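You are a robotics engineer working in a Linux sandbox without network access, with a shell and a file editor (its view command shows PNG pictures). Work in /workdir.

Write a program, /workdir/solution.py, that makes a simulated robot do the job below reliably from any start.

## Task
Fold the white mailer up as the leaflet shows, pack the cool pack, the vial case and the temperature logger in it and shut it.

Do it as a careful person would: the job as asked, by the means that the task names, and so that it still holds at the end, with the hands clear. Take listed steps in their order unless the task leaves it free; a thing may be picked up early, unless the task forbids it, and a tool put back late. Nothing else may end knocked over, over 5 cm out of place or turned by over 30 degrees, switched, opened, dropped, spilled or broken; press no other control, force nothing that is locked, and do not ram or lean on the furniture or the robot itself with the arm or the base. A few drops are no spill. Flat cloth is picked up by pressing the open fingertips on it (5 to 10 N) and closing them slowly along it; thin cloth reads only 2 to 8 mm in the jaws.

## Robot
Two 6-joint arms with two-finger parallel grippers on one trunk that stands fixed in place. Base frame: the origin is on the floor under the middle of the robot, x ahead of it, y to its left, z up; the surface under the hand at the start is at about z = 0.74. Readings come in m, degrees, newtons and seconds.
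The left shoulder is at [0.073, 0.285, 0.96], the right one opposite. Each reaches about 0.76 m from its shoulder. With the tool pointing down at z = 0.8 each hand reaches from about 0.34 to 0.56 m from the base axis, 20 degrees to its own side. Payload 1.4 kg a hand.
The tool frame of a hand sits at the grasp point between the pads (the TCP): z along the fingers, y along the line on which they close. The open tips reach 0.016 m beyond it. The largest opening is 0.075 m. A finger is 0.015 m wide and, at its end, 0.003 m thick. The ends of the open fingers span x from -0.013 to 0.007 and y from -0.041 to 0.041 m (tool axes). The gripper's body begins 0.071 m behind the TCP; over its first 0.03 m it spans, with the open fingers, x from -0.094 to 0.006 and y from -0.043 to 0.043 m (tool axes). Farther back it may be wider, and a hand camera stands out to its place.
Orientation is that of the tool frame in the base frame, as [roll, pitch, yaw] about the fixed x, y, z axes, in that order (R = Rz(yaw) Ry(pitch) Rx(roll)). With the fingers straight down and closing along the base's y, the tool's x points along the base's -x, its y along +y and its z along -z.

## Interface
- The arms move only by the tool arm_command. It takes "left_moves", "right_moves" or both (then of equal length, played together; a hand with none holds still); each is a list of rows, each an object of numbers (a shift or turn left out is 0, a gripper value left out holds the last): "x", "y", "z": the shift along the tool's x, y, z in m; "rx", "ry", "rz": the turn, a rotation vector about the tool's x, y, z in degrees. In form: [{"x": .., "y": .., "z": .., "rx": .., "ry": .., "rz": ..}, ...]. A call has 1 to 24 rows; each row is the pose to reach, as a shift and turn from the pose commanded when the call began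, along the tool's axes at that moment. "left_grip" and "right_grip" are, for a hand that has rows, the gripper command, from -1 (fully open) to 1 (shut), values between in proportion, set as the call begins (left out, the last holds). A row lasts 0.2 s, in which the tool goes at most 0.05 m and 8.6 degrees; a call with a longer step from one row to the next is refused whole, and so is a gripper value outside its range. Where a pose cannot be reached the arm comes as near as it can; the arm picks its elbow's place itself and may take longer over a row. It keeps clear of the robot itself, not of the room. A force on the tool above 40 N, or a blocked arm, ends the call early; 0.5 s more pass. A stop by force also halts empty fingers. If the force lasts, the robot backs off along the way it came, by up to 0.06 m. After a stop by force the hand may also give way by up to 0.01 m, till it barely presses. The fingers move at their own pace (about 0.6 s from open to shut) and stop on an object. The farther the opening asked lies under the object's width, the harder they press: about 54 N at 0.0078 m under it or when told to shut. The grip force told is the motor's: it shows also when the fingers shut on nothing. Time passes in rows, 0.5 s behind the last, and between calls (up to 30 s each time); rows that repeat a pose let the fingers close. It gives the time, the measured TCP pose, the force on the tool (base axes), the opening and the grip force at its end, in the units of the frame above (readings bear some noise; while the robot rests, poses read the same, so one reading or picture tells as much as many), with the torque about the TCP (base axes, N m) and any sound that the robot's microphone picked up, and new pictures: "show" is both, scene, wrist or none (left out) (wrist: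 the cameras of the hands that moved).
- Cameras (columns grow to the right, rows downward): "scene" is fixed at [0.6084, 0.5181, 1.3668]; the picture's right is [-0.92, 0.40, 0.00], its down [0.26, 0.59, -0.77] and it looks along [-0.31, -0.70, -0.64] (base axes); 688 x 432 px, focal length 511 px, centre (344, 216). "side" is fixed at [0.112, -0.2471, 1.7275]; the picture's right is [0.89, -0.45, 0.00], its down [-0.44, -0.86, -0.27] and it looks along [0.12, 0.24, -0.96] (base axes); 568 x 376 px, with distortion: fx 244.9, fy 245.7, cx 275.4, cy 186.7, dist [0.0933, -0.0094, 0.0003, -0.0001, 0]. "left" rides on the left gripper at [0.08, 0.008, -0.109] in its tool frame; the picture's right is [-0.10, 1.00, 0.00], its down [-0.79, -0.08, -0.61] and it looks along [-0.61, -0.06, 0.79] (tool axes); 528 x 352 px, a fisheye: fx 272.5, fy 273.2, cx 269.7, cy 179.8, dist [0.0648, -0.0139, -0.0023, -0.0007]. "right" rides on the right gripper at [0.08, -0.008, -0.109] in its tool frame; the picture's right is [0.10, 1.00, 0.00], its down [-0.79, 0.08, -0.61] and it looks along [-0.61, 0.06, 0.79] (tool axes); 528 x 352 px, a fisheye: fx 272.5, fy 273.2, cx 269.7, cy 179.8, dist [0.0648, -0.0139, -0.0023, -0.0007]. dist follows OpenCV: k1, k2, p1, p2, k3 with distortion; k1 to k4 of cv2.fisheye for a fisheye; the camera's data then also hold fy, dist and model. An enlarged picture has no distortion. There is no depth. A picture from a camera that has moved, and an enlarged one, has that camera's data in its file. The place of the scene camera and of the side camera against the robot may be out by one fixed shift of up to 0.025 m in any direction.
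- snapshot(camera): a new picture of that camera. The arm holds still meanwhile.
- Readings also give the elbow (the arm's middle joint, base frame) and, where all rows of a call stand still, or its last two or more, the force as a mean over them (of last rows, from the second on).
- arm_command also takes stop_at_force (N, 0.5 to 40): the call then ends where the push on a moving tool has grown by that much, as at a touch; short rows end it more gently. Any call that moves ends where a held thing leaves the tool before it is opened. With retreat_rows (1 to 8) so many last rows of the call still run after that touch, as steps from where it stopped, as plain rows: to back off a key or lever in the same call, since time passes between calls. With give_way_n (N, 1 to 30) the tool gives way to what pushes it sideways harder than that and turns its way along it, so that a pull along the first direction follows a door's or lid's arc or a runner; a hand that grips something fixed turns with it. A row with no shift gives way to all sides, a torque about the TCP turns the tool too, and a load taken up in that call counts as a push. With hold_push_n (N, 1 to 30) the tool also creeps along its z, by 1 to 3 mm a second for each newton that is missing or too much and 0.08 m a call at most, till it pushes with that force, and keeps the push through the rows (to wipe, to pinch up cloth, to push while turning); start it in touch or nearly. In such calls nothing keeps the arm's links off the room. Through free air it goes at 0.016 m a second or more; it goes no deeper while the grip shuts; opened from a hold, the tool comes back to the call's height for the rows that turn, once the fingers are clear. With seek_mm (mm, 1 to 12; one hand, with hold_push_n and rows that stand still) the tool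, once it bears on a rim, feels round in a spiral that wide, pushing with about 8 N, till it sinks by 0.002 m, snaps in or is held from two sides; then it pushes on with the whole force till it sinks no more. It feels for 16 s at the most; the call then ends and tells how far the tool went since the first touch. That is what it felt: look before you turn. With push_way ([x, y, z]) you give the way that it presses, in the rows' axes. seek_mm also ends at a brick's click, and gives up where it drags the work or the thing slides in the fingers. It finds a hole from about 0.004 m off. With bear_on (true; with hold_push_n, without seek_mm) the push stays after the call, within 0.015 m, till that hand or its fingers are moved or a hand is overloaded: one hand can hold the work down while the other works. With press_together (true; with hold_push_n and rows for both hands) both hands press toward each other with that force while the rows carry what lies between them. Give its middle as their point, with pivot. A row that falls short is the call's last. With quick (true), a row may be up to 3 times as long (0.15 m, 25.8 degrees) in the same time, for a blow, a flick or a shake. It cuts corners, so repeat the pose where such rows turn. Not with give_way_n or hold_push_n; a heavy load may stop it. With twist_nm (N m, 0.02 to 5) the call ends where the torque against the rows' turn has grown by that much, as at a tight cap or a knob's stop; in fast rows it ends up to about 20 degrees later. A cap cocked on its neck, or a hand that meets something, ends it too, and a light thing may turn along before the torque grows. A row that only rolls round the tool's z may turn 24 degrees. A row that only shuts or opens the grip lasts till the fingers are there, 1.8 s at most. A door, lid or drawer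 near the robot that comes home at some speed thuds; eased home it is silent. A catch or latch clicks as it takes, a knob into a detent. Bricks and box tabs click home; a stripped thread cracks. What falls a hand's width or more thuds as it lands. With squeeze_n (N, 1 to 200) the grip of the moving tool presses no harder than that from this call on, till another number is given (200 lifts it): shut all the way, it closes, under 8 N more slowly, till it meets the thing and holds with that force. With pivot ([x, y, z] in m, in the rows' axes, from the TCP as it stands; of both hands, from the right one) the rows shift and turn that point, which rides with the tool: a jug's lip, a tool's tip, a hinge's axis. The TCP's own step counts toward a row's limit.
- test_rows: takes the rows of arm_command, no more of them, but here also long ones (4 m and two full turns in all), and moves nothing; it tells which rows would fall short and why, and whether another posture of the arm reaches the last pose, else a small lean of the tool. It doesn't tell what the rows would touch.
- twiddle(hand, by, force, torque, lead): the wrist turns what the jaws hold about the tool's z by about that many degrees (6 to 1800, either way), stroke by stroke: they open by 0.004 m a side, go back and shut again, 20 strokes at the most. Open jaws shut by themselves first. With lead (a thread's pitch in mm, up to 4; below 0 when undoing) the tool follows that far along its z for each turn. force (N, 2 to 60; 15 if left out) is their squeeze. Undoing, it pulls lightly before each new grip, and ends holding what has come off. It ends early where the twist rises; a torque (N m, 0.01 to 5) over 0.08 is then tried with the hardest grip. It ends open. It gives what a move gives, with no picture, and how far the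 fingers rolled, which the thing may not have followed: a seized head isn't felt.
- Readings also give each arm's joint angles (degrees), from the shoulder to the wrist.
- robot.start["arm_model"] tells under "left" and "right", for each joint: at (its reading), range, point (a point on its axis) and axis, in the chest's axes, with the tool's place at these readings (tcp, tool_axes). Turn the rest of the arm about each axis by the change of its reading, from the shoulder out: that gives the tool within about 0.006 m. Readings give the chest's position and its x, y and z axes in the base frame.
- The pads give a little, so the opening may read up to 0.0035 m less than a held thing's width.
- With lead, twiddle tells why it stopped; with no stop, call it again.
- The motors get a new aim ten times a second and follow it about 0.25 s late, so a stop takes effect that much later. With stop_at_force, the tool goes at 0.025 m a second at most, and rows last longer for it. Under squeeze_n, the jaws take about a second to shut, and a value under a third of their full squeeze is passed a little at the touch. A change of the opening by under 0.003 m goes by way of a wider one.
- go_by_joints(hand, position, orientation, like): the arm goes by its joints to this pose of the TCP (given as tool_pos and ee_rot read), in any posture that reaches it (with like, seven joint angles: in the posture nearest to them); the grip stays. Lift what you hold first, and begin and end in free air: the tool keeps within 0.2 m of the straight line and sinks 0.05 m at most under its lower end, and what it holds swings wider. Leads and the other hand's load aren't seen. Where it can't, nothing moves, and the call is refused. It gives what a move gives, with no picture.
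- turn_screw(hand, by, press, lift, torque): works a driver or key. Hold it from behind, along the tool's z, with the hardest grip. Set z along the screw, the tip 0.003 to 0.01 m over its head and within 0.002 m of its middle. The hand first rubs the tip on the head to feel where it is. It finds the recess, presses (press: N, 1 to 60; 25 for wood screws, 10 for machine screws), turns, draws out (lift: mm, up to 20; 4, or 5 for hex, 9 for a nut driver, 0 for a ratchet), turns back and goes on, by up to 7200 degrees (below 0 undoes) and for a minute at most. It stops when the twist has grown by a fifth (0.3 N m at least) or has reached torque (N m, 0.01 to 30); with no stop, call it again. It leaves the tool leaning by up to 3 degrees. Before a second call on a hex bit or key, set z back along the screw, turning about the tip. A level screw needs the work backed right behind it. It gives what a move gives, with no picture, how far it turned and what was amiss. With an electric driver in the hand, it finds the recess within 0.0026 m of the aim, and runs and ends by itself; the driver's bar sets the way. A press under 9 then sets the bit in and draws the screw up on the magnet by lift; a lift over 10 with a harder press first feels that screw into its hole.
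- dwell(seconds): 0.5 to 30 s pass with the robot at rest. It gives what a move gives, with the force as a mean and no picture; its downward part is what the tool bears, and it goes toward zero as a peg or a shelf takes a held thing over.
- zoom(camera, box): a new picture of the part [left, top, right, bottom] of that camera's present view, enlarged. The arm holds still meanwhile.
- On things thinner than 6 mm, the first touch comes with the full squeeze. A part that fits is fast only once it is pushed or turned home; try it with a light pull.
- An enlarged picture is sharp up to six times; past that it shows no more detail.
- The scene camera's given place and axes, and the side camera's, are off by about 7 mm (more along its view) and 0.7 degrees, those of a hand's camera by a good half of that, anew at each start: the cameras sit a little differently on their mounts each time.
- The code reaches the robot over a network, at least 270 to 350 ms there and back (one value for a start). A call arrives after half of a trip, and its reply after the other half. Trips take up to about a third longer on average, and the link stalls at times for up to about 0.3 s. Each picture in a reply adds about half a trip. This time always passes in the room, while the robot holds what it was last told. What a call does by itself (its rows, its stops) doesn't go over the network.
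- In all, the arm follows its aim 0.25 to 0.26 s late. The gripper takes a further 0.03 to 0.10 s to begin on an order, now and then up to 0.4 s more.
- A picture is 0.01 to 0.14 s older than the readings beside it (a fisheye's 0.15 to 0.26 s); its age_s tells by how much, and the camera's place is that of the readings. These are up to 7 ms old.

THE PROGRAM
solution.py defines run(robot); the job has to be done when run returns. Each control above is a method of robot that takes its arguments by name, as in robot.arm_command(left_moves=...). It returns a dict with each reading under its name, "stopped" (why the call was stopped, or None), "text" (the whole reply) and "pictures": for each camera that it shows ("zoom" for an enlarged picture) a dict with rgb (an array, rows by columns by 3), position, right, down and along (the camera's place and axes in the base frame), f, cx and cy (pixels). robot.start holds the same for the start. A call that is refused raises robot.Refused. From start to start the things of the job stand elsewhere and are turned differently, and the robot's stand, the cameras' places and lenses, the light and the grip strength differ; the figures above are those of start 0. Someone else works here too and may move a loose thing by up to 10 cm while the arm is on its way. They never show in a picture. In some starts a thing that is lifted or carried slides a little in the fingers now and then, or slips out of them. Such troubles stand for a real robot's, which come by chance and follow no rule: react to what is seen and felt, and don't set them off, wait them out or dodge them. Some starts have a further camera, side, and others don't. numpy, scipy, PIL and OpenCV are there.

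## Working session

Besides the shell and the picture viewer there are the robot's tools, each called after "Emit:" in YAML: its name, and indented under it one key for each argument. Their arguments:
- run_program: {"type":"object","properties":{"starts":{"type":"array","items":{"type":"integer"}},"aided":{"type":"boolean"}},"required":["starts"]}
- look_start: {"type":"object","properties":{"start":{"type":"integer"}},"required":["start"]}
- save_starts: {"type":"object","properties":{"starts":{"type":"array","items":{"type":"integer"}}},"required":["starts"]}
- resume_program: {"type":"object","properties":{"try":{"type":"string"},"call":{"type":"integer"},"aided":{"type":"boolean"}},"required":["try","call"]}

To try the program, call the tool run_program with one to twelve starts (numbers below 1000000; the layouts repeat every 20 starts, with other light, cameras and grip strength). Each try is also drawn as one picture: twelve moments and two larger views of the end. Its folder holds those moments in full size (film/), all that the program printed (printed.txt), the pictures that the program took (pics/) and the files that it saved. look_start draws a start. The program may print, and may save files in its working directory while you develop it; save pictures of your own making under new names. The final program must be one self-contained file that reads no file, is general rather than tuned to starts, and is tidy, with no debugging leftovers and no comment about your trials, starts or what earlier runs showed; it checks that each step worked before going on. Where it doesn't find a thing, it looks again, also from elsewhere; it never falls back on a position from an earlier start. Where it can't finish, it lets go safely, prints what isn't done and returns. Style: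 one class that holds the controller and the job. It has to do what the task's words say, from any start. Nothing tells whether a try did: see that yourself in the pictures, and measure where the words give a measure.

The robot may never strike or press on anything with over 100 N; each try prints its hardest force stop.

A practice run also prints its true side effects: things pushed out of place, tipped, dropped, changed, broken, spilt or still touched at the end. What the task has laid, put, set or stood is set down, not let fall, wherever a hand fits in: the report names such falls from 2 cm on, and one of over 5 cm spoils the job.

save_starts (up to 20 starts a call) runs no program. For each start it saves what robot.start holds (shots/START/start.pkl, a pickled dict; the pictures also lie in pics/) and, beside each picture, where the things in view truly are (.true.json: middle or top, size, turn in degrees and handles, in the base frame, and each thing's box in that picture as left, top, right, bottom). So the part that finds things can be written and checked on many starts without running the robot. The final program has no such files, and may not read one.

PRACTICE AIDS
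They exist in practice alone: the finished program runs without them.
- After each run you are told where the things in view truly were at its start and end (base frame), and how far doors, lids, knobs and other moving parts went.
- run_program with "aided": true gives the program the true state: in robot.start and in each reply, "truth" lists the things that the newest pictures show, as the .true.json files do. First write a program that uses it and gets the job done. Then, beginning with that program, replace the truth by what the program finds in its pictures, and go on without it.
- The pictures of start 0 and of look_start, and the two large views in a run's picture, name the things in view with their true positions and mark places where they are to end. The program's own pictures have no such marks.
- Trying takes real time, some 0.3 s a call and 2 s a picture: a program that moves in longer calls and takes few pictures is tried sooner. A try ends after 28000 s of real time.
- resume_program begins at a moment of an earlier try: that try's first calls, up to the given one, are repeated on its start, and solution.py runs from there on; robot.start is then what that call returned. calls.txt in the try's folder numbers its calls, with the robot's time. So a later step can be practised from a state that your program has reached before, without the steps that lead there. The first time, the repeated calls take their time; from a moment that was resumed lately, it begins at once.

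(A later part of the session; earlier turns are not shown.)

```bash
cd /workdir; cat src/c_control.py
```

```text
# ---------------------------------------------------------------- the controller and the job

WORLD = on_table((0, 0, 0))
WORK_X = 395.0  # both hands reach every fold while the base's middle lies here
MAP_STEP = 5.0
MAP_X, MAP_Y = np.arange(100, 900, MAP_STEP), np.arange(-600, 600, MAP_STEP)
NO_PUSH = np.zeros(3)
LEAFLET_LEAN = 22
HOVER, CARRY = 65.0, 28.0  # heights for looking at a thing and for carrying it over the others
ITEM_SQUEEZE = 20
SLIDE_PUSH = 7.0
# Fingertip places over the table, with the tool's z and x: for an overview, and leaning as the folds do.
SURVEY = (((290, 150, 200), tilt(0, 0), -U),
          ((380, 140, 170), tilt(0, 8), V),
          ((420, 200, 220), tilt(14, 0), -U),
          ((400, 290, 190), tilt(0, -10), -U * 0.3 - V),
          ((330, 130, 120), tilt(0, 20), V - U))
SEARCH = (((270, 330, 170), tilt(0, 0), -U),
          ((330, 380, 190), tilt(0, -12), -V),
          ((500, 340, 180), tilt(22, 0), -U),
          ((480, 160, 180), tilt(20, 10), V - U))
CLOSE_UPS = (((350, 140, 70), tilt(0, 0), -U),
             ((400, 120, 90), tilt(28, 40), -U),
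             ((440, 130, 70), tilt(0, 52), -U),
             ((370, 110, 80), tilt(5, 35), V),
             ((340, 120, 80), tilt(28, 18), V))
# Where the hands' cameras watch the mailer from and what they aim at; the later ones are for another look.
LOOKOUTS = (((-130, 200, 235), (10, 60, 22)), ((-185, 150, 250), (10, 50, 40)), ((-70, 270, 270), (15, 50, 30)))


def distances(shapes):
    """For each spot of the map, how far it is from the hulls of these sets of points."""
    clear = np.ones((len(MAP_X), len(MAP_Y)), np.uint8)
    for shape in shapes:
        cells = np.round((shape[:, [1, 0]] - [MAP_Y[0], MAP_X[0]]) / MAP_STEP).astype(np.int32)
        cv2.fillConvexPoly(clear, cv2.convexHull(cells), 0)
    return MAP_STEP * cv2.distanceTransform(clear, cv2.DIST_L2, 5)


def margin(name, place, area):
    """How far a thing that lies at this place keeps out of an area, given as a map of distances."""
    cells = (item_corners(ITEMS[name].size, place)[:, :2] - [MAP_X[0], MAP_Y[0]]) / MAP_STEP
    cells = np.clip(np.round(cells).astype(int), 0, np.array(area.shape) - 1)
    return area[cells[:, 0], cells[:, 1]].min()


class Packer:
    """Drives both arms and does the job. A step that fails raises RuntimeError."""

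    def __init__(self, robot):
        self.robot = robot
        self.reply = robot.start
        self.arms = {hand: make_arm(robot.start, hand) for hand in HANDS}
        for hand, arm in self.arms.items():
            arm.rest = solve_joints(arm, pose((380, 300 * SIDE[hand], 830), axes(-UP, -U)), arm.joints)[0]
        self.place = np.zeros(3)  # x, y and yaw of the mailer
        self.angles = dict.fromkeys(HINGES, 0.0)
        self.items = {}  # x, y and yaw of each thing that lies on the table
        self.blank_sightings = []  # a list of camera poses for each place in which the flat blank has lain
        self.fingertips = {hand: [] for hand in HANDS}
        self.room, self.near, self.far, self.left = None, -np.inf, np.inf, np.inf  # the free table
        self.packed = set()
        self.adrift = set(HANDS)
        self.load = None  # hand, name and grasp while a thing is carried
        self.attempt = 0  # how often the present step has been tried

    # ------------------------------------------------------------ moving

    @property
    def box(self):
        return on_table(self.place)

    def way(self, hand, position, z, x, force=NO_PUSH, finger=None, width=0.0, frame=None):
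        """A waypoint of the fingertips in the mailer's frame, mirrored so that v > 0 is the hand's own side.

        With finger, it is the pad of the finger on that side that is placed, for jaws open by width.
        """
        frame = self.box if frame is None else frame
        mirror = np.array([1, SIDE[hand], 1])
        rotation = axes(mirror * z, mirror * x)
        across = 0 if finger is None else np.sign(rotation[:, 1] @ (mirror * finger)) * width / 2
        point = FINGERTIP + across * V
        return Way(frame @ pose(mirror * position - rotation @ point, rotation),
                   frame[:3, :3] @ (mirror * force), point)

    def measured(self, hand):
        arm, joints = self.arms[hand], read_joints(self.reply, hand)
        return tool_pose(arm, joints - FLEX * (arm.sent - joints))

    def tip(self, hand, tool=None):
        """Where the last waypoint's point has got to, or lies for this tool pose, in the mirrored mailer frame."""
        tool = self.measured(hand) if tool is None else tool
        return unapply(self.box, apply(tool, self.arms[hand].way.point)) * [1, SIDE[hand], 1]

    def opening(self, hand):
        return 1000 * self.reply[hand + "_gripper_width"]

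    def softness(self, hand, direction):
        """By how many mm the pushing point gives way along a direction for each newton."""
        arm = self.arms[hand]
        direction = self.box[:3, :3] @ (direction * [1, SIDE[hand], 1])
        return np.sum((levers(arm, arm.joints, arm.way.point) @ direction) ** 2 * (1 + FLEX) / STIFFNESS)

    def plan(self, paths, step, twist, hold):
        """Cuts the hands' paths into rows; a row holds waypoint, joints and command of each hand."""
        now, rows = {hand: self.arms[hand].way for hand in paths}, []
        for leg in range(max(map(len, paths.values()))):
            goal, count = {hand: path[min(leg, len(path) - 1)] for hand, path in paths.items()}, 1
            for hand in paths:
                distance, angle = apart(now[hand].pose, goal[hand].pose)
                load = np.linalg.norm(now[hand].force - goal[hand].force)
                count = max(count, int(np.ceil(max((distance + 4 * load) / step, (angle + 1.3 * load) / twist))))
            rows += [{hand: between(now[hand], goal[hand], (k + 1) / count) for hand in paths} for k in range(count)]
            now = goal
        for hand in paths:
            arm = self.arms[hand]
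            joints = arm.joints
            for row in rows:
                way = row[hand]
                joints, miss = solve_joints(arm, way.pose, joints)
                if miss > 8 or spare_turn(arm, joints) < -8:
                    raise RuntimeError(f"the {hand} hand can't reach that far")
                give = levers(arm, joints + arm.errors[:6], way.point) @ way.force * (1 + FLEX) / STIFFNESS
                row[hand] = way, joints, np.clip(joints + give, *(arm.limits + [0.01, -0.01]).T)
        return rows + [rows[-1]] * hold

    def next_rows(self, rows):
        """Takes one call's rows from the list, with more put in where the command would step too far."""
        sent, taken = {hand: self.arms[hand].sent for hand in rows[0]}, []
        while rows and len(taken) < 24:
            row = rows[0]
            steps = [apart(*(chain(self.arms[hand], joints)[0] for joints in (sent[hand], row[hand][2])))
                     for hand in row]
            excess = np.max(np.array(steps) / [48, 8.3])
            if excess > 1:
                row = {hand: (way, joints, sent[hand] + (goal - sent[hand]) * 0.85 / excess)
                       for hand, (way, joints, goal) in row.items()}
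            else:
                rows.pop(0)
            taken.append(row)
            sent = {hand: row[hand][2] for hand in row}
        return taken

    def send(self, rows, options):
        moves = {}
        for hand in rows[0]:
            arm = self.arms[hand]
            origin = np.linalg.inv(chain(arm, arm.sent)[0])
            shifts = [origin @ chain(arm, row[hand][2])[0] for row in rows]
            moves[hand + "_moves"] = [
                dict(zip(("x", "y", "z", "rx", "ry", "rz"),
                         np.r_[shift[:3, 3] / 1000, np.degrees(rotvec(shift[:3, :3]))].tolist())) for shift in shifts]
        self.reply = self.robot.arm_command(**moves, **options)
        for hand, (way, joints, sent) in rows[-1].items():
            self.arms[hand].way, self.arms[hand].joints, self.arms[hand].sent = way, joints, sent

    def play(self, paths, widths=None, step=30, twist=7, hold=0, show=None, **options):
        """Moves the hands along their paths together. The jaws set out for their widths at the start."""
        rows = self.plan(paths, step, twist, hold)
        for hand, width in (widths or {}).items():
            self.arms[hand].width = width
            options[hand + "_grip"] = float(np.clip(1 - 2 * width / OPEN, -1, 1))
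        restarts = 0
        while rows:
            taken = self.next_rows(rows)
            self.send(taken, {**options, "show": show} if show and not rows else options)
            stopped = self.reply["stopped"]
            short = [hand for hand in paths if f"{hand} hand out of reach" in self.reply["text"]]
            for hand in HANDS if stopped else short:
                self.arms[hand].sent = read_joints(self.reply, hand)
                self.adrift.add(hand)
            if stopped and "left the tool" in stopped and not self.load and restarts < 3:
                restarts += 1  # springy card sets this stop off as well
                rows = taken[int(stopped.split("row ")[1].split()[0]) - 1:] + rows
                for hand in set(HANDS) - set(paths):
                    self.play({hand: [self.arms[hand].way]})
            elif stopped or short:
                for hand in HANDS if stopped else short:
                    arm = self.arms[hand]
                    arm.joints, arm.way = arm.sent, Way(self.measured(hand), NO_PUSH, arm.way.point)
                raise RuntimeError(stopped or f"the {short[0]} hand fell short of its pose")

    def anchor(self):
        """Commands the poses that are read, since a stop leaves the commands that all shifts count from unknown."""
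        for hand in HANDS:
            if hand in self.adrift:
                self.arms[hand].sent = read_joints(self.reply, hand)
                self.reply = self.robot.go_by_joints(
                    hand=hand, position=list(self.reply[hand + "_tool_pos"]), orientation=list(self.reply[hand + "_ee_rot"]),
                    like=list(self.reply[hand + "_joint angles"]))
                self.adrift.remove(hand)

    def move(self, hand, *path, width=None, **options):
        self.play({hand: path}, None if width is None else {hand: width}, **options)

    def shifted(self, hand, shift, way=None):
        """The hand's waypoint without its push, shifted in the base frame."""
        way = way or self.arms[hand].way
        return Way(pose(shift) @ way.pose, NO_PUSH, way.point)

    def settle(self, hand, way, along=(1, 1, 1), within=0.7):
        """Goes to a waypoint and makes up for what friction leaves along these axes."""
        self.move(hand, way, hold=1)
        for _ in range(2):
            miss = (apply(way.pose, way.point) - apply(self.measured(hand), way.point)) * along
            if np.linalg.norm(miss) > within:
                self.move(hand, self.shifted(hand, 0.8 * miss)._replace(force=way.force), hold=1)

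    def lifting(self, hand, height):
        return [self.shifted(hand, 0 * UP), self.shifted(hand, height * UP)]

    def home(self, hand):
        return self.way(hand, (-70, 250, 150), -UP, V - U)

    # ------------------------------------------------------------ looking

    def aimed(self, hand, eye, target):
        """The waypoint at which the hand's camera sits at eye and sees the target above the fingers."""
        rotation = axes(np.array(target, float) - eye, -UP) @ turn(V, np.radians(21))
        frame = on_table((*np.clip(self.place[:2], (290, -130), (430, 70)), 0))
        return self.way(hand, eye + rotation @ (-81, 0, 125), rotation[:, 2], rotation[:, 0], frame=frame)

    def view(self, hand):
        arm, joints = self.arms[hand], read_joints(self.reply, hand)
        return make_view(self.reply["pictures"][hand], hand, joints, tool_pose(arm, joints) @ camera_mount(arm))

    def take_views(self, paths):
        self.play(paths, dict.fromkeys(paths, OPEN), step=45, twist=8, hold=2, show="wrist")
        views = [self.view(hand) for hand in paths]
        self.anchor()
        return views

    def tour(self, stops):
        """Pictures of both hands from each of these fingertip places and leans over the table."""
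        return [view for position, z, x in stops for view in
                self.take_views({hand: [self.way(hand, position, z, x, frame=WORLD)] for hand in HANDS})]

    def sight_blank(self, view, place):
        """The camera's pose against the flat blank, with a matrix that weighs an error in that pose."""
        place, _ = search_mailer([view], place, self.angles, 40, 9)
        fit = fit_mailer([view], place, self.angles, 1e-3, {}, (20, 6), (10, 8, 6, 4, 3, 3, 2, 2))
        if fit.met < 50 or fit.share < 0.5:
            return None
        spread = 0.2 * fit.covariance[3:, 3:] + np.diag([0.8] * 3 + [0.17] * 3) ** 2
        return SimpleNamespace(hand=view.hand, joints=view.joints, weight=np.linalg.inv(np.linalg.cholesky(spread)),
                               camera=np.linalg.inv(on_table(place)) @ fit.cameras[0])

    def calibrate(self, views):
        """Fits the errors of both arms, and the blank's place, to all pictures of the flat blank, if it's seen."""
        sightings = [s for s in (self.sight_blank(view, self.place) for view in views) if s]
        if min(sum(s.hand == hand for s in sightings) for hand in HANDS) < 2:
            return False
        self.blank_sightings.append((self.place, sightings))
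        tips = {}
        for view in views:
            guesses = project(view, fingertip_points(), self.arms[view.hand].mount)
            self.fingertips[view.hand].append([find_fingertip(view, guess) for guess in guesses])
            tips[view.hand] = sight_lines(view, np.ma.median(np.ma.masked_invalid(self.fingertips[view.hand]), 0)
                                          .filled(np.nan))
        count = len(ARM_SPREAD)

        def misses(x):
            result = []
            for hand, errors in zip(HANDS, x[:2 * count].reshape(2, -1)):
                self.arms[hand].errors = errors * ARM_SPREAD
                lines = unapply(camera_mount(self.arms[hand]), fingertip_points())
                lines /= np.linalg.norm(lines, axis=1, keepdims=True)
                result += [errors, np.nan_to_num(lines - tips[hand]).ravel() / 0.001]
            for place, (_, group) in zip(x[2 * count:].reshape(-1, 3), self.blank_sightings):
                for seen in group:
                    arm = self.arms[seen.hand]
                    miss = np.linalg.inv(on_table(place) @ seen.camera) @ tool_pose(arm, seen.joints) @ camera_mount(arm)
                    miss = seen.weight @ np.r_[miss[:3, 3], np.degrees(rotvec(miss[:3, :3]))]
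                    result.append(miss / (1 + miss @ miss / 40) ** 0.25)
            return np.concatenate(result)

        first = [self.arms[hand].errors / ARM_SPREAD for hand in HANDS] + [place for place, _ in self.blank_sightings]
        best = least_squares(misses, np.concatenate(first), method="lm", ftol=1e-4).x
        misses(best)
        self.place = best[-3:]
        for view in views:
            view.camera = tool_pose(self.arms[view.hand], view.joints) @ camera_mount(self.arms[view.hand])
        for arm in self.arms.values():
            arm.way = arm.way._replace(pose=tool_pose(arm, arm.joints))
        return True

    def find_items(self, views, names):
        """Takes for each thing the sighting that most views agree on."""
        for name in names:
            sightings = [s for view in views for s in sight_item(view, ITEMS[name]) if s.place[1] < self.left]
            if sightings:
                weights = np.array([1 / (1 + s.miss ** 2) / s.distance ** 2 for s in sightings])
                places = np.array([s.place for s in sightings])
                agree = np.linalg.norm(places[:, None, :2] - places[:, :2], axis=2) < 25
                self.items[name] = places[np.argmax(agree @ weights + weights)]

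    def map_table(self, views):
        """Maps how much free table there is round each spot, and where it ends in front, behind and on the left."""
        cells = grid(MAP_X, MAP_Y, [TABLE]).reshape(len(MAP_X), len(MAP_Y), 3)
        free = np.any([sample(view.card, project(view, cells)) < -0.5 for view in views], 0)
        covered = panel_at(unapply(self.box, cells)) >= 0
        for place in self.items.values():
            covered |= np.linalg.norm(cells[..., :2] - place[:2], axis=2) < 45
        free = (free | cv2.dilate(covered.astype(np.uint8), np.ones((5, 5))).astype(bool)).astype(np.uint8)
        free = cv2.morphologyEx(free, cv2.MORPH_CLOSE, np.ones((3, 3)))
        barred = MAP_X[free[:, np.abs(MAP_Y) < 140].mean(1) < 0.85]
        self.near = barred[barred < self.place[0]].max(initial=MAP_X[0])
        self.far = barred[barred > self.place[0] + 100].min(initial=MAP_X[-1])
        barred = MAP_Y[free[(MAP_X > max(self.near + 20, 230)) & (MAP_X < self.far - 20)].mean(0) < 0.88]
        self.left = barred[barred > 330].min(initial=MAP_Y[-1])
        free[:, MAP_Y >= self.left - 15] = 0
        self.room = MAP_STEP * cv2.distanceTransform(np.pad(free, 1), cv2.DIST_L2, 5)[1:-1, 1:-1]

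    def survey(self):
        """Finds the blank, the things and the free table, and calibrates the arms."""
        self.anchor()
        views = []
        for stops in (SURVEY, SEARCH):
            views += self.tour(stops)
            self.place, _ = search_mailer(views[:4] if stops is SURVEY else views, (400, 0, 0), self.angles, 260, 180)
            if self.calibrate(views):
                break
        else:
            raise RuntimeError("the flat mailer can't be found")
        self.find_items(views, ITEMS)
        self.map_table(views)

    def look(self, expected=None):
        """Finds the mailer's place and shape. The expected angles are tried beside those last seen."""
        views, expected = [], expected or {}
        for eye, target in LOOKOUTS:
            views += self.take_views({hand: [self.aimed(hand, eye, target)] for hand in HANDS})
            fit = self.fit_state(views, expected)
            if fit.share > 0.55:
                self.place, self.angles = fit.place, fit.angles
                for hand, wall in itertools.product(filter(self.is_locked, HANDS), WALLS):
                    self.angles[f"{hand} {wall} ear"] = 90.0  # hidden inside the wall
                self.packed |= {name for name, item in ITEMS.items() if any(self.is_inside(view, item) for view in views)}
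                return
            expected = {**self.angles, **expected}
        raise RuntimeError("the mailer's shape can't be made out")

    def is_inside(self, view, item):
        """Whether the picture shows a thing between the finished side walls."""
        outlines = [unapply(self.box, on_level(view, outline, 3 + item.size[2]))[:, :2].astype(np.float32)
                    for outline in colour_patches(view, item)]
        return all(map(self.is_locked, HANDS)) and any(
            (np.abs(outline).max(0) < (62, 92)).all() and cv2.contourArea(cv2.convexHull(outline)) > 400
            for outline in outlines)

    def fit_state(self, views, expected):
        for view in views[-2:]:
            add_evidence(view, self.place, self.near, self.far)
        guesses = [self.angles, {**self.angles, **expected}]
        if all(abs(self.angles[name] - angle) < 20 for name, angle in expected.items()):
            guesses.pop()
        return max((fit_shape(views, self.place, guess, expected) for guess in guesses), key=lambda fit: fit.score)
```

```bash
cd /workdir; cat src/d_items.py src/f_job.py src/z_run.py
```

```text
    # ------------------------------------------------------------ carrying the things

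    def reachable(self, hand, tool):
        """Whether the hand can take this pose clear of the robot's plate, the table and the leaflet."""
        balls, radius = apply(tool, HAND_BALLS[:, :3]), HAND_BALLS[:, 3]
        to_plate = np.linalg.norm(balls - np.clip(balls, *PLATFORM), axis=1)
        to_leaflet = (self.far - balls[:, 0]) * cos(LEAFLET_LEAN) + (balls[:, 2] - TABLE) * sin(LEAFLET_LEAN)
        to_left = np.maximum(self.left + 20 - balls[:, 1], np.where(balls[:, 0] < self.far - 200, 99, 0))
        if (np.min([to_plate, to_leaflet, to_left, balls[:, 2] - TABLE - 10], 0) - radius).min() < 14:
            return False
        arm = self.arms[hand]
        joints, miss = solve_joints(arm, tool, arm.rest)
        return miss < 1 and spare_turn(arm, joints) > 4 and joints[2] > 0.62

    def workable(self, hand, tool):
        return all(self.reachable(hand, shifted) for shifted in (tool, pose(HOVER * UP) @ tool))

    def can_take(self, hand, name, grasp):
        """Whether the hand can take this grasp, and there is room for its fingers."""
        tool = on_table(self.items[name]) @ grasp.tool
        fingers = apply(tool, grid([-12, 5], np.array([-1, 1]) * (grasp.opening / 2 + 4), [14]))
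        crowded = any((np.abs(unapply(on_table(place), fingers))[:, :2] < ITEMS[other].size[:2] / 2 + 2).all(1).any()
                      for other, place in self.items.items() if other != name and other not in self.packed)
        return not crowded and self.workable(hand, tool)

    def choose_grasp(self, hand, name, grasps):
        return next((grasp for grasp in grasps if self.can_take(hand, name, grasp)), None)

    def travel(self, hand, tool):
        """Takes the open hand over the table to a pose, and looks from there."""
        goal, now = Way(tool, NO_PUSH, FINGERTIP), self.arms[hand].way
        path = [self.shifted(hand, max(0, TABLE + HOVER - now.pose[2, 3]) * UP), goal]
        joints, _ = solve_joints(self.arms[hand], tool, self.arms[hand].rest)
        if abs(joints[5] - self.arms[hand].joints[5]) > 2.4:  # the short way round would pass the wrist's stop
            path.insert(1, self.way(hand, (380, 300, 110), tilt(15, 0), -U, frame=WORLD))
        return self.take_views({hand: path})[0]

    def sight_near(self, view, name):
        """Notes the thing's place from a close picture and tells how far that is from where it was thought."""
        sightings = [(np.linalg.norm(s.place[:2] - self.items[name][:2]), s) for s in sight_item(view, ITEMS[name])]
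        distance, sighting = min(sightings, key=lambda pair: pair[0], default=(np.inf, None))
        if distance < 200:
            self.items[name] = sighting.place
        return distance

    def seek_item(self, name):
        """Looks for a thing all over the table, from more places if it isn't seen at first."""
        self.items.pop(name, None)
        for stops in (SURVEY[:1], SURVEY[1:4], SEARCH):
            self.clear_hands()
            self.find_items(self.tour(stops), [name])
            if name in self.items:
                return
        raise RuntimeError(f"the {name} can't be found")

    def hand_for(self, name):
        return "left" if self.items[name][1] > 0 else "right"

    def pick(self, hand, name, grasps):
        """Looks at the thing from close by and lifts it. Gives the grasp, or None if none suits."""
        for _ in range(5):
            self.move(OTHER[hand], self.way(OTHER[hand], (340, 280, 160), -UP, -U, frame=WORLD))
            grasp = self.choose_grasp(hand, name, grasps)
            if grasp is None:
                return None
            hover = pose(HOVER * UP) @ on_table(self.items[name]) @ grasp.tool
            moved = self.sight_near(self.travel(hand, hover), name)
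            if moved > 200:
                self.seek_item(name)
            grasp = self.choose_grasp(hand, name, grasps) if moved < 25 else None
            if grasp is None or apart(hover, on_table(self.items[name]) @ grasp.tool)[1] > 25:
                continue
            way = Way(on_table(self.items[name]) @ grasp.tool, NO_PUSH, FINGERTIP)
            self.move(hand, self.shifted(hand, 28 * UP, way), width=grasp.opening, hold=1)
            self.move(hand, way, step=12, hold=1)
            self.move(hand, way, width=0, hold=5, squeeze_n=ITEM_SQUEEZE)
            self.load = hand, name, grasp
            if self.has_load():
                self.move(hand, self.shifted(hand, CARRY * UP), step=15)
                return grasp
            self.release(hand, OPEN)
        raise RuntimeError(f"the {name} can't be gripped")

    def has_load(self):
        hand, _, grasp = self.load
        return abs(self.opening(hand) - grasp.width - 2) < 8

    def release(self, hand, width, leaving=HOVER * UP):
        self.load = None
        self.move(hand, self.shifted(hand, 0 * UP), width=width, hold=3, squeeze_n=200)
        self.move(hand, self.shifted(hand, leaving), step=25)

    def set_down(self, tool, width, leaving=HOVER * UP):
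        hand, name, _ = self.load
        if not self.has_load():
            raise RuntimeError(f"the {name} has slipped out of the fingers")
        way = Way(tool, NO_PUSH, FINGERTIP)
        self.move(hand, self.shifted(hand, 12 * UP, way), step=20)
        self.move(hand, way._replace(force=-2 * UP), step=8, hold=1)
        self.release(hand, width, leaving)

    def put_back(self):
        """Returns a thing to where it lay, or notes that it is lost."""
        hand, name, grasp = self.load
        if not self.has_load():
            self.load = None
            del self.items[name]
            return
        way = Way(on_table(self.items[name]) @ grasp.tool, NO_PUSH, FINGERTIP)
        height = 88 if self.angles["front"] > 60 else CARRY
        rise = way.pose[2, 3] + height - self.arms[hand].way.pose[2, 3]
        self.move(hand, self.shifted(hand, rise * UP), self.shifted(hand, height * UP, way), step=25)
        self.set_down(way.pose, grasp.opening)

    def work_area(self, goal):
        """For each spot of the map, how far it is from what the blank and the hands will sweep over."""
        outline = np.vstack([panel.outline for panel in PANELS.values()])
        outline, last = np.c_[outline, np.zeros(len(outline))], np.array([WORK_X + 10, goal[1], 0])
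        return distances([np.vstack([apply(on_table(place), outline) for place in np.linspace(*ends, 8)])
                          for ends in ((self.place, goal), (goal + (-10, 15, 4), last + (0, 15, 4)),
                                       (goal - (10, 15, 4), last - (0, 15, 4)))]
                         + [apply(on_table(goal), grid([130, 265], [-260, 0], [0])),
                            apply(on_table(last), grid([-65, 90], [-360, 360], [0]))])

    def parking_places(self, hand, name, area):
        """Free places beside the work, the handiest first."""
        spots = grid(MAP_X, MAP_Y)[((area > 50) & (self.room > 48)).ravel()]
        for other, place in self.items.items():
            if other != name and other not in self.packed:
                spots = spots[np.linalg.norm(spots - place[:2], axis=1) > 100]
        cost = (np.linalg.norm(spots - (450, 400 * SIDE[hand]), axis=1)
                + 0.5 * np.linalg.norm(spots - self.items[name][:2], axis=1))
        spots = spots[np.argsort(cost)]
        spots = spots[np.sort(np.unique(spots // 25, axis=0, return_index=True)[1])[:60]]
        outward = np.degrees(np.arctan2(*(spots - self.arms[hand].points[0, :2]).T[::-1]))
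        places = [np.array([*spot, yaw + twist]) for spot, yaw in zip(spots, outward) for twist in (0, 180, 30, 210, -30, 150)]
        return [place for place in places if margin(name, place, area) > 13]

    def plan_parking(self, name, area):
        """A grasp and a place to carry the thing to, where possible one from which it can be packed."""
        hand = self.hand_for(name)
        grasps = list(itertools.islice((g for g in any_grasps(name) if self.can_take(hand, name, g)), 0, 48, 4))
        places = self.parking_places(hand, name, area)
        handy = (place for place in places
                 if any(self.workable(hand, on_table(place) @ grasp.tool) for grasp in packing_grasps(name)))
        for place in itertools.chain(handy, places):
            for grasp in grasps:
                if self.workable(hand, on_table(place) @ grasp.tool):
                    return grasp, place
        raise RuntimeError(f"there is no way to move the {name}")

    def park(self, name, area):
        grasp, place = self.plan_parking(name, area)
        hand = self.hand_for(name)
        if self.pick(hand, name, [grasp]):
            tool = on_table(place) @ grasp.tool
            self.move(hand, Way(pose(CARRY * UP) @ tool, NO_PUSH, FINGERTIP), step=25)
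            self.items[name] = place
            self.set_down(tool, grasp.opening)
            if self.sight_near(self.take_views({hand: [self.arms[hand].way]})[0], name) > 200:
                self.seek_item(name)

    def clear_hands(self):
        """Sets down what is carried, lets go, backs both hands off along their fingers and lifts them."""
        def try_to(action, *arguments, **options):
            try:
                action(*arguments, **options)
            except (RuntimeError, self.robot.Refused) as trouble:
                print("While letting go:", trouble)

        if self.load:
            try_to(self.put_back)
        self.load = None
        busy = [hand for hand, arm in self.arms.items() if arm.way.pose[2, 3] < TABLE + 100 or arm.width < OPEN]
        for hand in busy:
            try_to(self.move, hand, Way(self.measured(hand), NO_PUSH, FINGERTIP), hold=2, squeeze_n=200,
                   width=min(OPEN, self.opening(hand) + 20))
        for hand in busy:
            fingers = self.arms[hand].way.pose[:3, 2]
            try_to(self.move, hand, self.shifted(hand, 50 * UP - 30 * fingers + 8 * SIDE[hand] * V))

    def make_room(self, goal):
        """Moves the things that lie where the blank and the hands will be."""
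        area = self.work_area(goal)
        for _ in range(12):
            for name in set(ITEMS) - set(self.items):
                self.seek_item(name)
            names = [name for name in ITEMS if margin(name, self.items[name], area) < 4]
            if not names:
                return
            try:
                self.park(max(names, key=lambda name: abs(self.items[name][1])), area)
            except RuntimeError as trouble:
                print("Trying again:", trouble)
                self.clear_hands()
        raise RuntimeError("the things can't be moved out of the way")

    # ------------------------------------------------------------ sliding the mailer

    def slide(self, goal):
        """Presses on the mailer with both hands and slides it toward a place on the table."""
        start = self.place.copy()
        twist = np.clip((goal[2] - start[2] + 180) % 360 - 180, -40, 40)
        spots = {}
        for hand, side in SIDE.items():
            if self.angles[hand + " wall"] > 60:
                spots[hand] = np.array([-8, 89 * side, 62])
            elif self.angles["back"] > 60 or self.angles["front"] > 60:
                spots[hand] = np.array([0, 135 * side, 3])
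            else:
                spots[hand] = np.array([*(82 * ray(90 * side - start[2] - twist / 2)), 3])

        def touching(share, height=0.0, force=NO_PUSH):
            place = start + share * np.array([*(goal[:2] - start[:2]), twist])
            ways = {}
            for hand, spot in spots.items():
                point = (apply(on_table(place), spot) - TABLE * UP) * [1, SIDE[hand], 1] + (height + 3) * UP
                lean = tilt(np.interp(point[0], [240, 330], [0, 16]), 34)
                ways[hand] = self.way(hand, point, lean, V, force, frame=WORLD)
            return ways

        def together(*steps):
            return {hand: [ways[hand] for ways in steps] for hand in HANDS}

        self.play(together(touching(0, 50)), dict.fromkeys(HANDS, 0), squeeze_n=200)
        self.play(together(touching(0, 12)), hold=1)
        self.play(together(touching(0), touching(0, 0, -SLIDE_PUSH * UP)), step=7, hold=1)
        path = [touching(share, 0, -SLIDE_PUSH * UP) for share in (0, 0.25, 0.5, 0.75, 1)]
        for hand in HANDS:
            pull = path[-1][hand].pose[:3, 3] - path[0][hand].pose[:3, 3]
            pull *= 0.5 * SLIDE_PUSH / max(np.linalg.norm(pull), 6)
            for ways in path:
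                ways[hand] = ways[hand]._replace(force=ways[hand].force + pull)
        self.play(together(*path), step=11, hold=1)
        rest = {hand: Way(self.measured(hand), NO_PUSH, FINGERTIP) for hand in HANDS}
        self.play({hand: [rest[hand], self.shifted(hand, 45 * UP, rest[hand])] for hand in HANDS})
        self.place = start + [*(goal[:2] - start[:2]), twist]

    def station(self, behind=0, before=0, farthest=WORK_X):
        """The place for a step that needs so much room behind the base's middle and so much table before it."""
        return np.array([max(min(farthest, self.far - behind), self.near + before), min(0, self.left - 445), 0])

    def bring_to(self, goal, reach=10, swing=4):
        """Slides the mailer until it lies at the goal."""
        for _ in range(7):
            self.place[2] = (self.place[2] + 180) % 360 - 180
            leaning = any(15 < self.angles[hand + " wall"] < 80 for hand in HANDS)  # leaves nothing to press on
            if leaning or (np.abs(self.place - goal) < [reach, 2 * reach, swing]).all():
                return
            self.slide(goal)
            self.look()
        raise RuntimeError("the mailer doesn't slide into place")

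    # ------------------------------------------------------------ the job

    def achieve(self, goal, done, expected, station, *action, tries=4):
        """Repeats an action, with a new look after each try, until its goal is seen to be reached."""
        for self.attempt in range(tries):
            if done():
                return
            try:
                self.bring_to(station)
                action[0](*action[1:])
            except (RuntimeError, self.robot.Refused) as trouble:
                print(f"Trying again for {goal}: {trouble}")
                self.clear_hands()
            self.look(expected)
        if not done():
            raise RuntimeError(f"gave up on {goal}")

    def beyond(self, angle, *names):
        return lambda: all(self.angles[name] >= angle for name in names)

    def side_angle(self, hand):
        return sum(self.angles[f"{hand} {name}"] for name in ("wall", "top", "inner"))

    def is_locked(self, hand):
        return self.side_angle(hand) > 245 and self.angles[hand + " wall"] > 82

    def prepare(self):
        self.survey()
        flat = self.station(288, farthest=360)
        self.make_room(flat)
        self.look()
        self.bring_to(flat)
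        self.calibrate(self.tour(CLOSE_UPS))

    def lift_lid(self):
        def attempt():
            if self.angles["right wing"] < 5 or self.attempt % 3 == 2:
                self.pry_wing()
            else:
                self.raise_lid()

        self.achieve("a lifted lid", self.beyond(30, "back"), {"back": 42, "right wing": 12},
                     self.station(288, farthest=360), attempt, tries=8)

    def pry_walls(self):
        self.achieve("a lifted front wall", self.beyond(4.5, "front"), {"front": 7}, self.station(0, 130, 402),
                     self.pry_front, tries=6)
        for hand in HANDS:
            self.achieve(f"a lifted {hand} side", lambda: self.side_angle(hand) > 9, {hand + " inner": 15},
                         self.station(farthest=402), self.pry_side, hand, tries=6)

    def raise_walls(self):
        for wall, station, action in (("front", self.station(farthest=402), self.fold_front),
                                      ("back", self.station(205), self.fold_back)):
            expected = {wall: 88, f"left {wall} ear": -35, f"right {wall} ear": -35, "lid": self.angles["lid"]}
            self.achieve(f"an upright {wall} wall", self.beyond(80, wall), expected, station, action)

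    def turn_ears(self):
        for hand in HANDS[::-1]:
            ears = [f"{hand} {wall} ear" for wall in WALLS]
            self.achieve(f"turned-in {hand} ears", self.beyond(EAR_ANGLE, *ears), dict.fromkeys([*ears, *WALLS], 85),
                         self.station(188), self.holding, self.fold_ears, hand)

    def lock_sides(self):
        for hand in HANDS:
            expected = dict.fromkeys([f"{hand} wall", f"{hand} top", f"{hand} inner", *WALLS], 88)
            self.achieve(f"a locked {hand} side", lambda: self.is_locked(hand), expected, self.station(),
                         self.holding, self.fold_side, hand)

    def pack_all(self):
        for name in SLOTS:
            self.achieve(f"a packed {name}", lambda: name in self.packed, {}, self.station(), self.pack, name, tries=6)

    def turn_flaps(self):
        for hand in HANDS:
            self.achieve(f"a folded {hand} wing", self.beyond(82, hand + " wing"), {hand + " wing": 88}, self.station(),
                         self.holding, self.fold_wing, hand)
        self.achieve("a folded tuck flap", self.beyond(42, "tuck"), {"tuck": 50, "lid": self.angles["lid"]},
                     self.station(), self.holding, self.fold_tuck, "right")

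    def shut(self):
        self.achieve("a shut lid", self.beyond(82, "lid"), {"lid": 90, "tuck": 88}, self.station(), self.shut_lid, "right")

    def do_job(self):
        steps = {"making room": self.prepare, "lifting the lid": self.lift_lid, "lifting the walls' edges": self.pry_walls,
                 "raising the front and back walls": self.raise_walls, "turning the ears in": self.turn_ears,
                 "locking the side walls": self.lock_sides, "packing": self.pack_all,
                 "folding the wings and the tuck flap": self.turn_flaps, "shutting the lid": self.shut}
        for number, step in enumerate(steps.values()):
            try:
                step()
            except (RuntimeError, self.robot.Refused) as trouble:
                print(f"Stopped: {trouble}. Not done: {', '.join(list(steps)[number:])}.")
                self.clear_hands()
                return
        print("The mailer is folded, packed and shut.")


def run(robot):
    Packer(robot).do_job()
```

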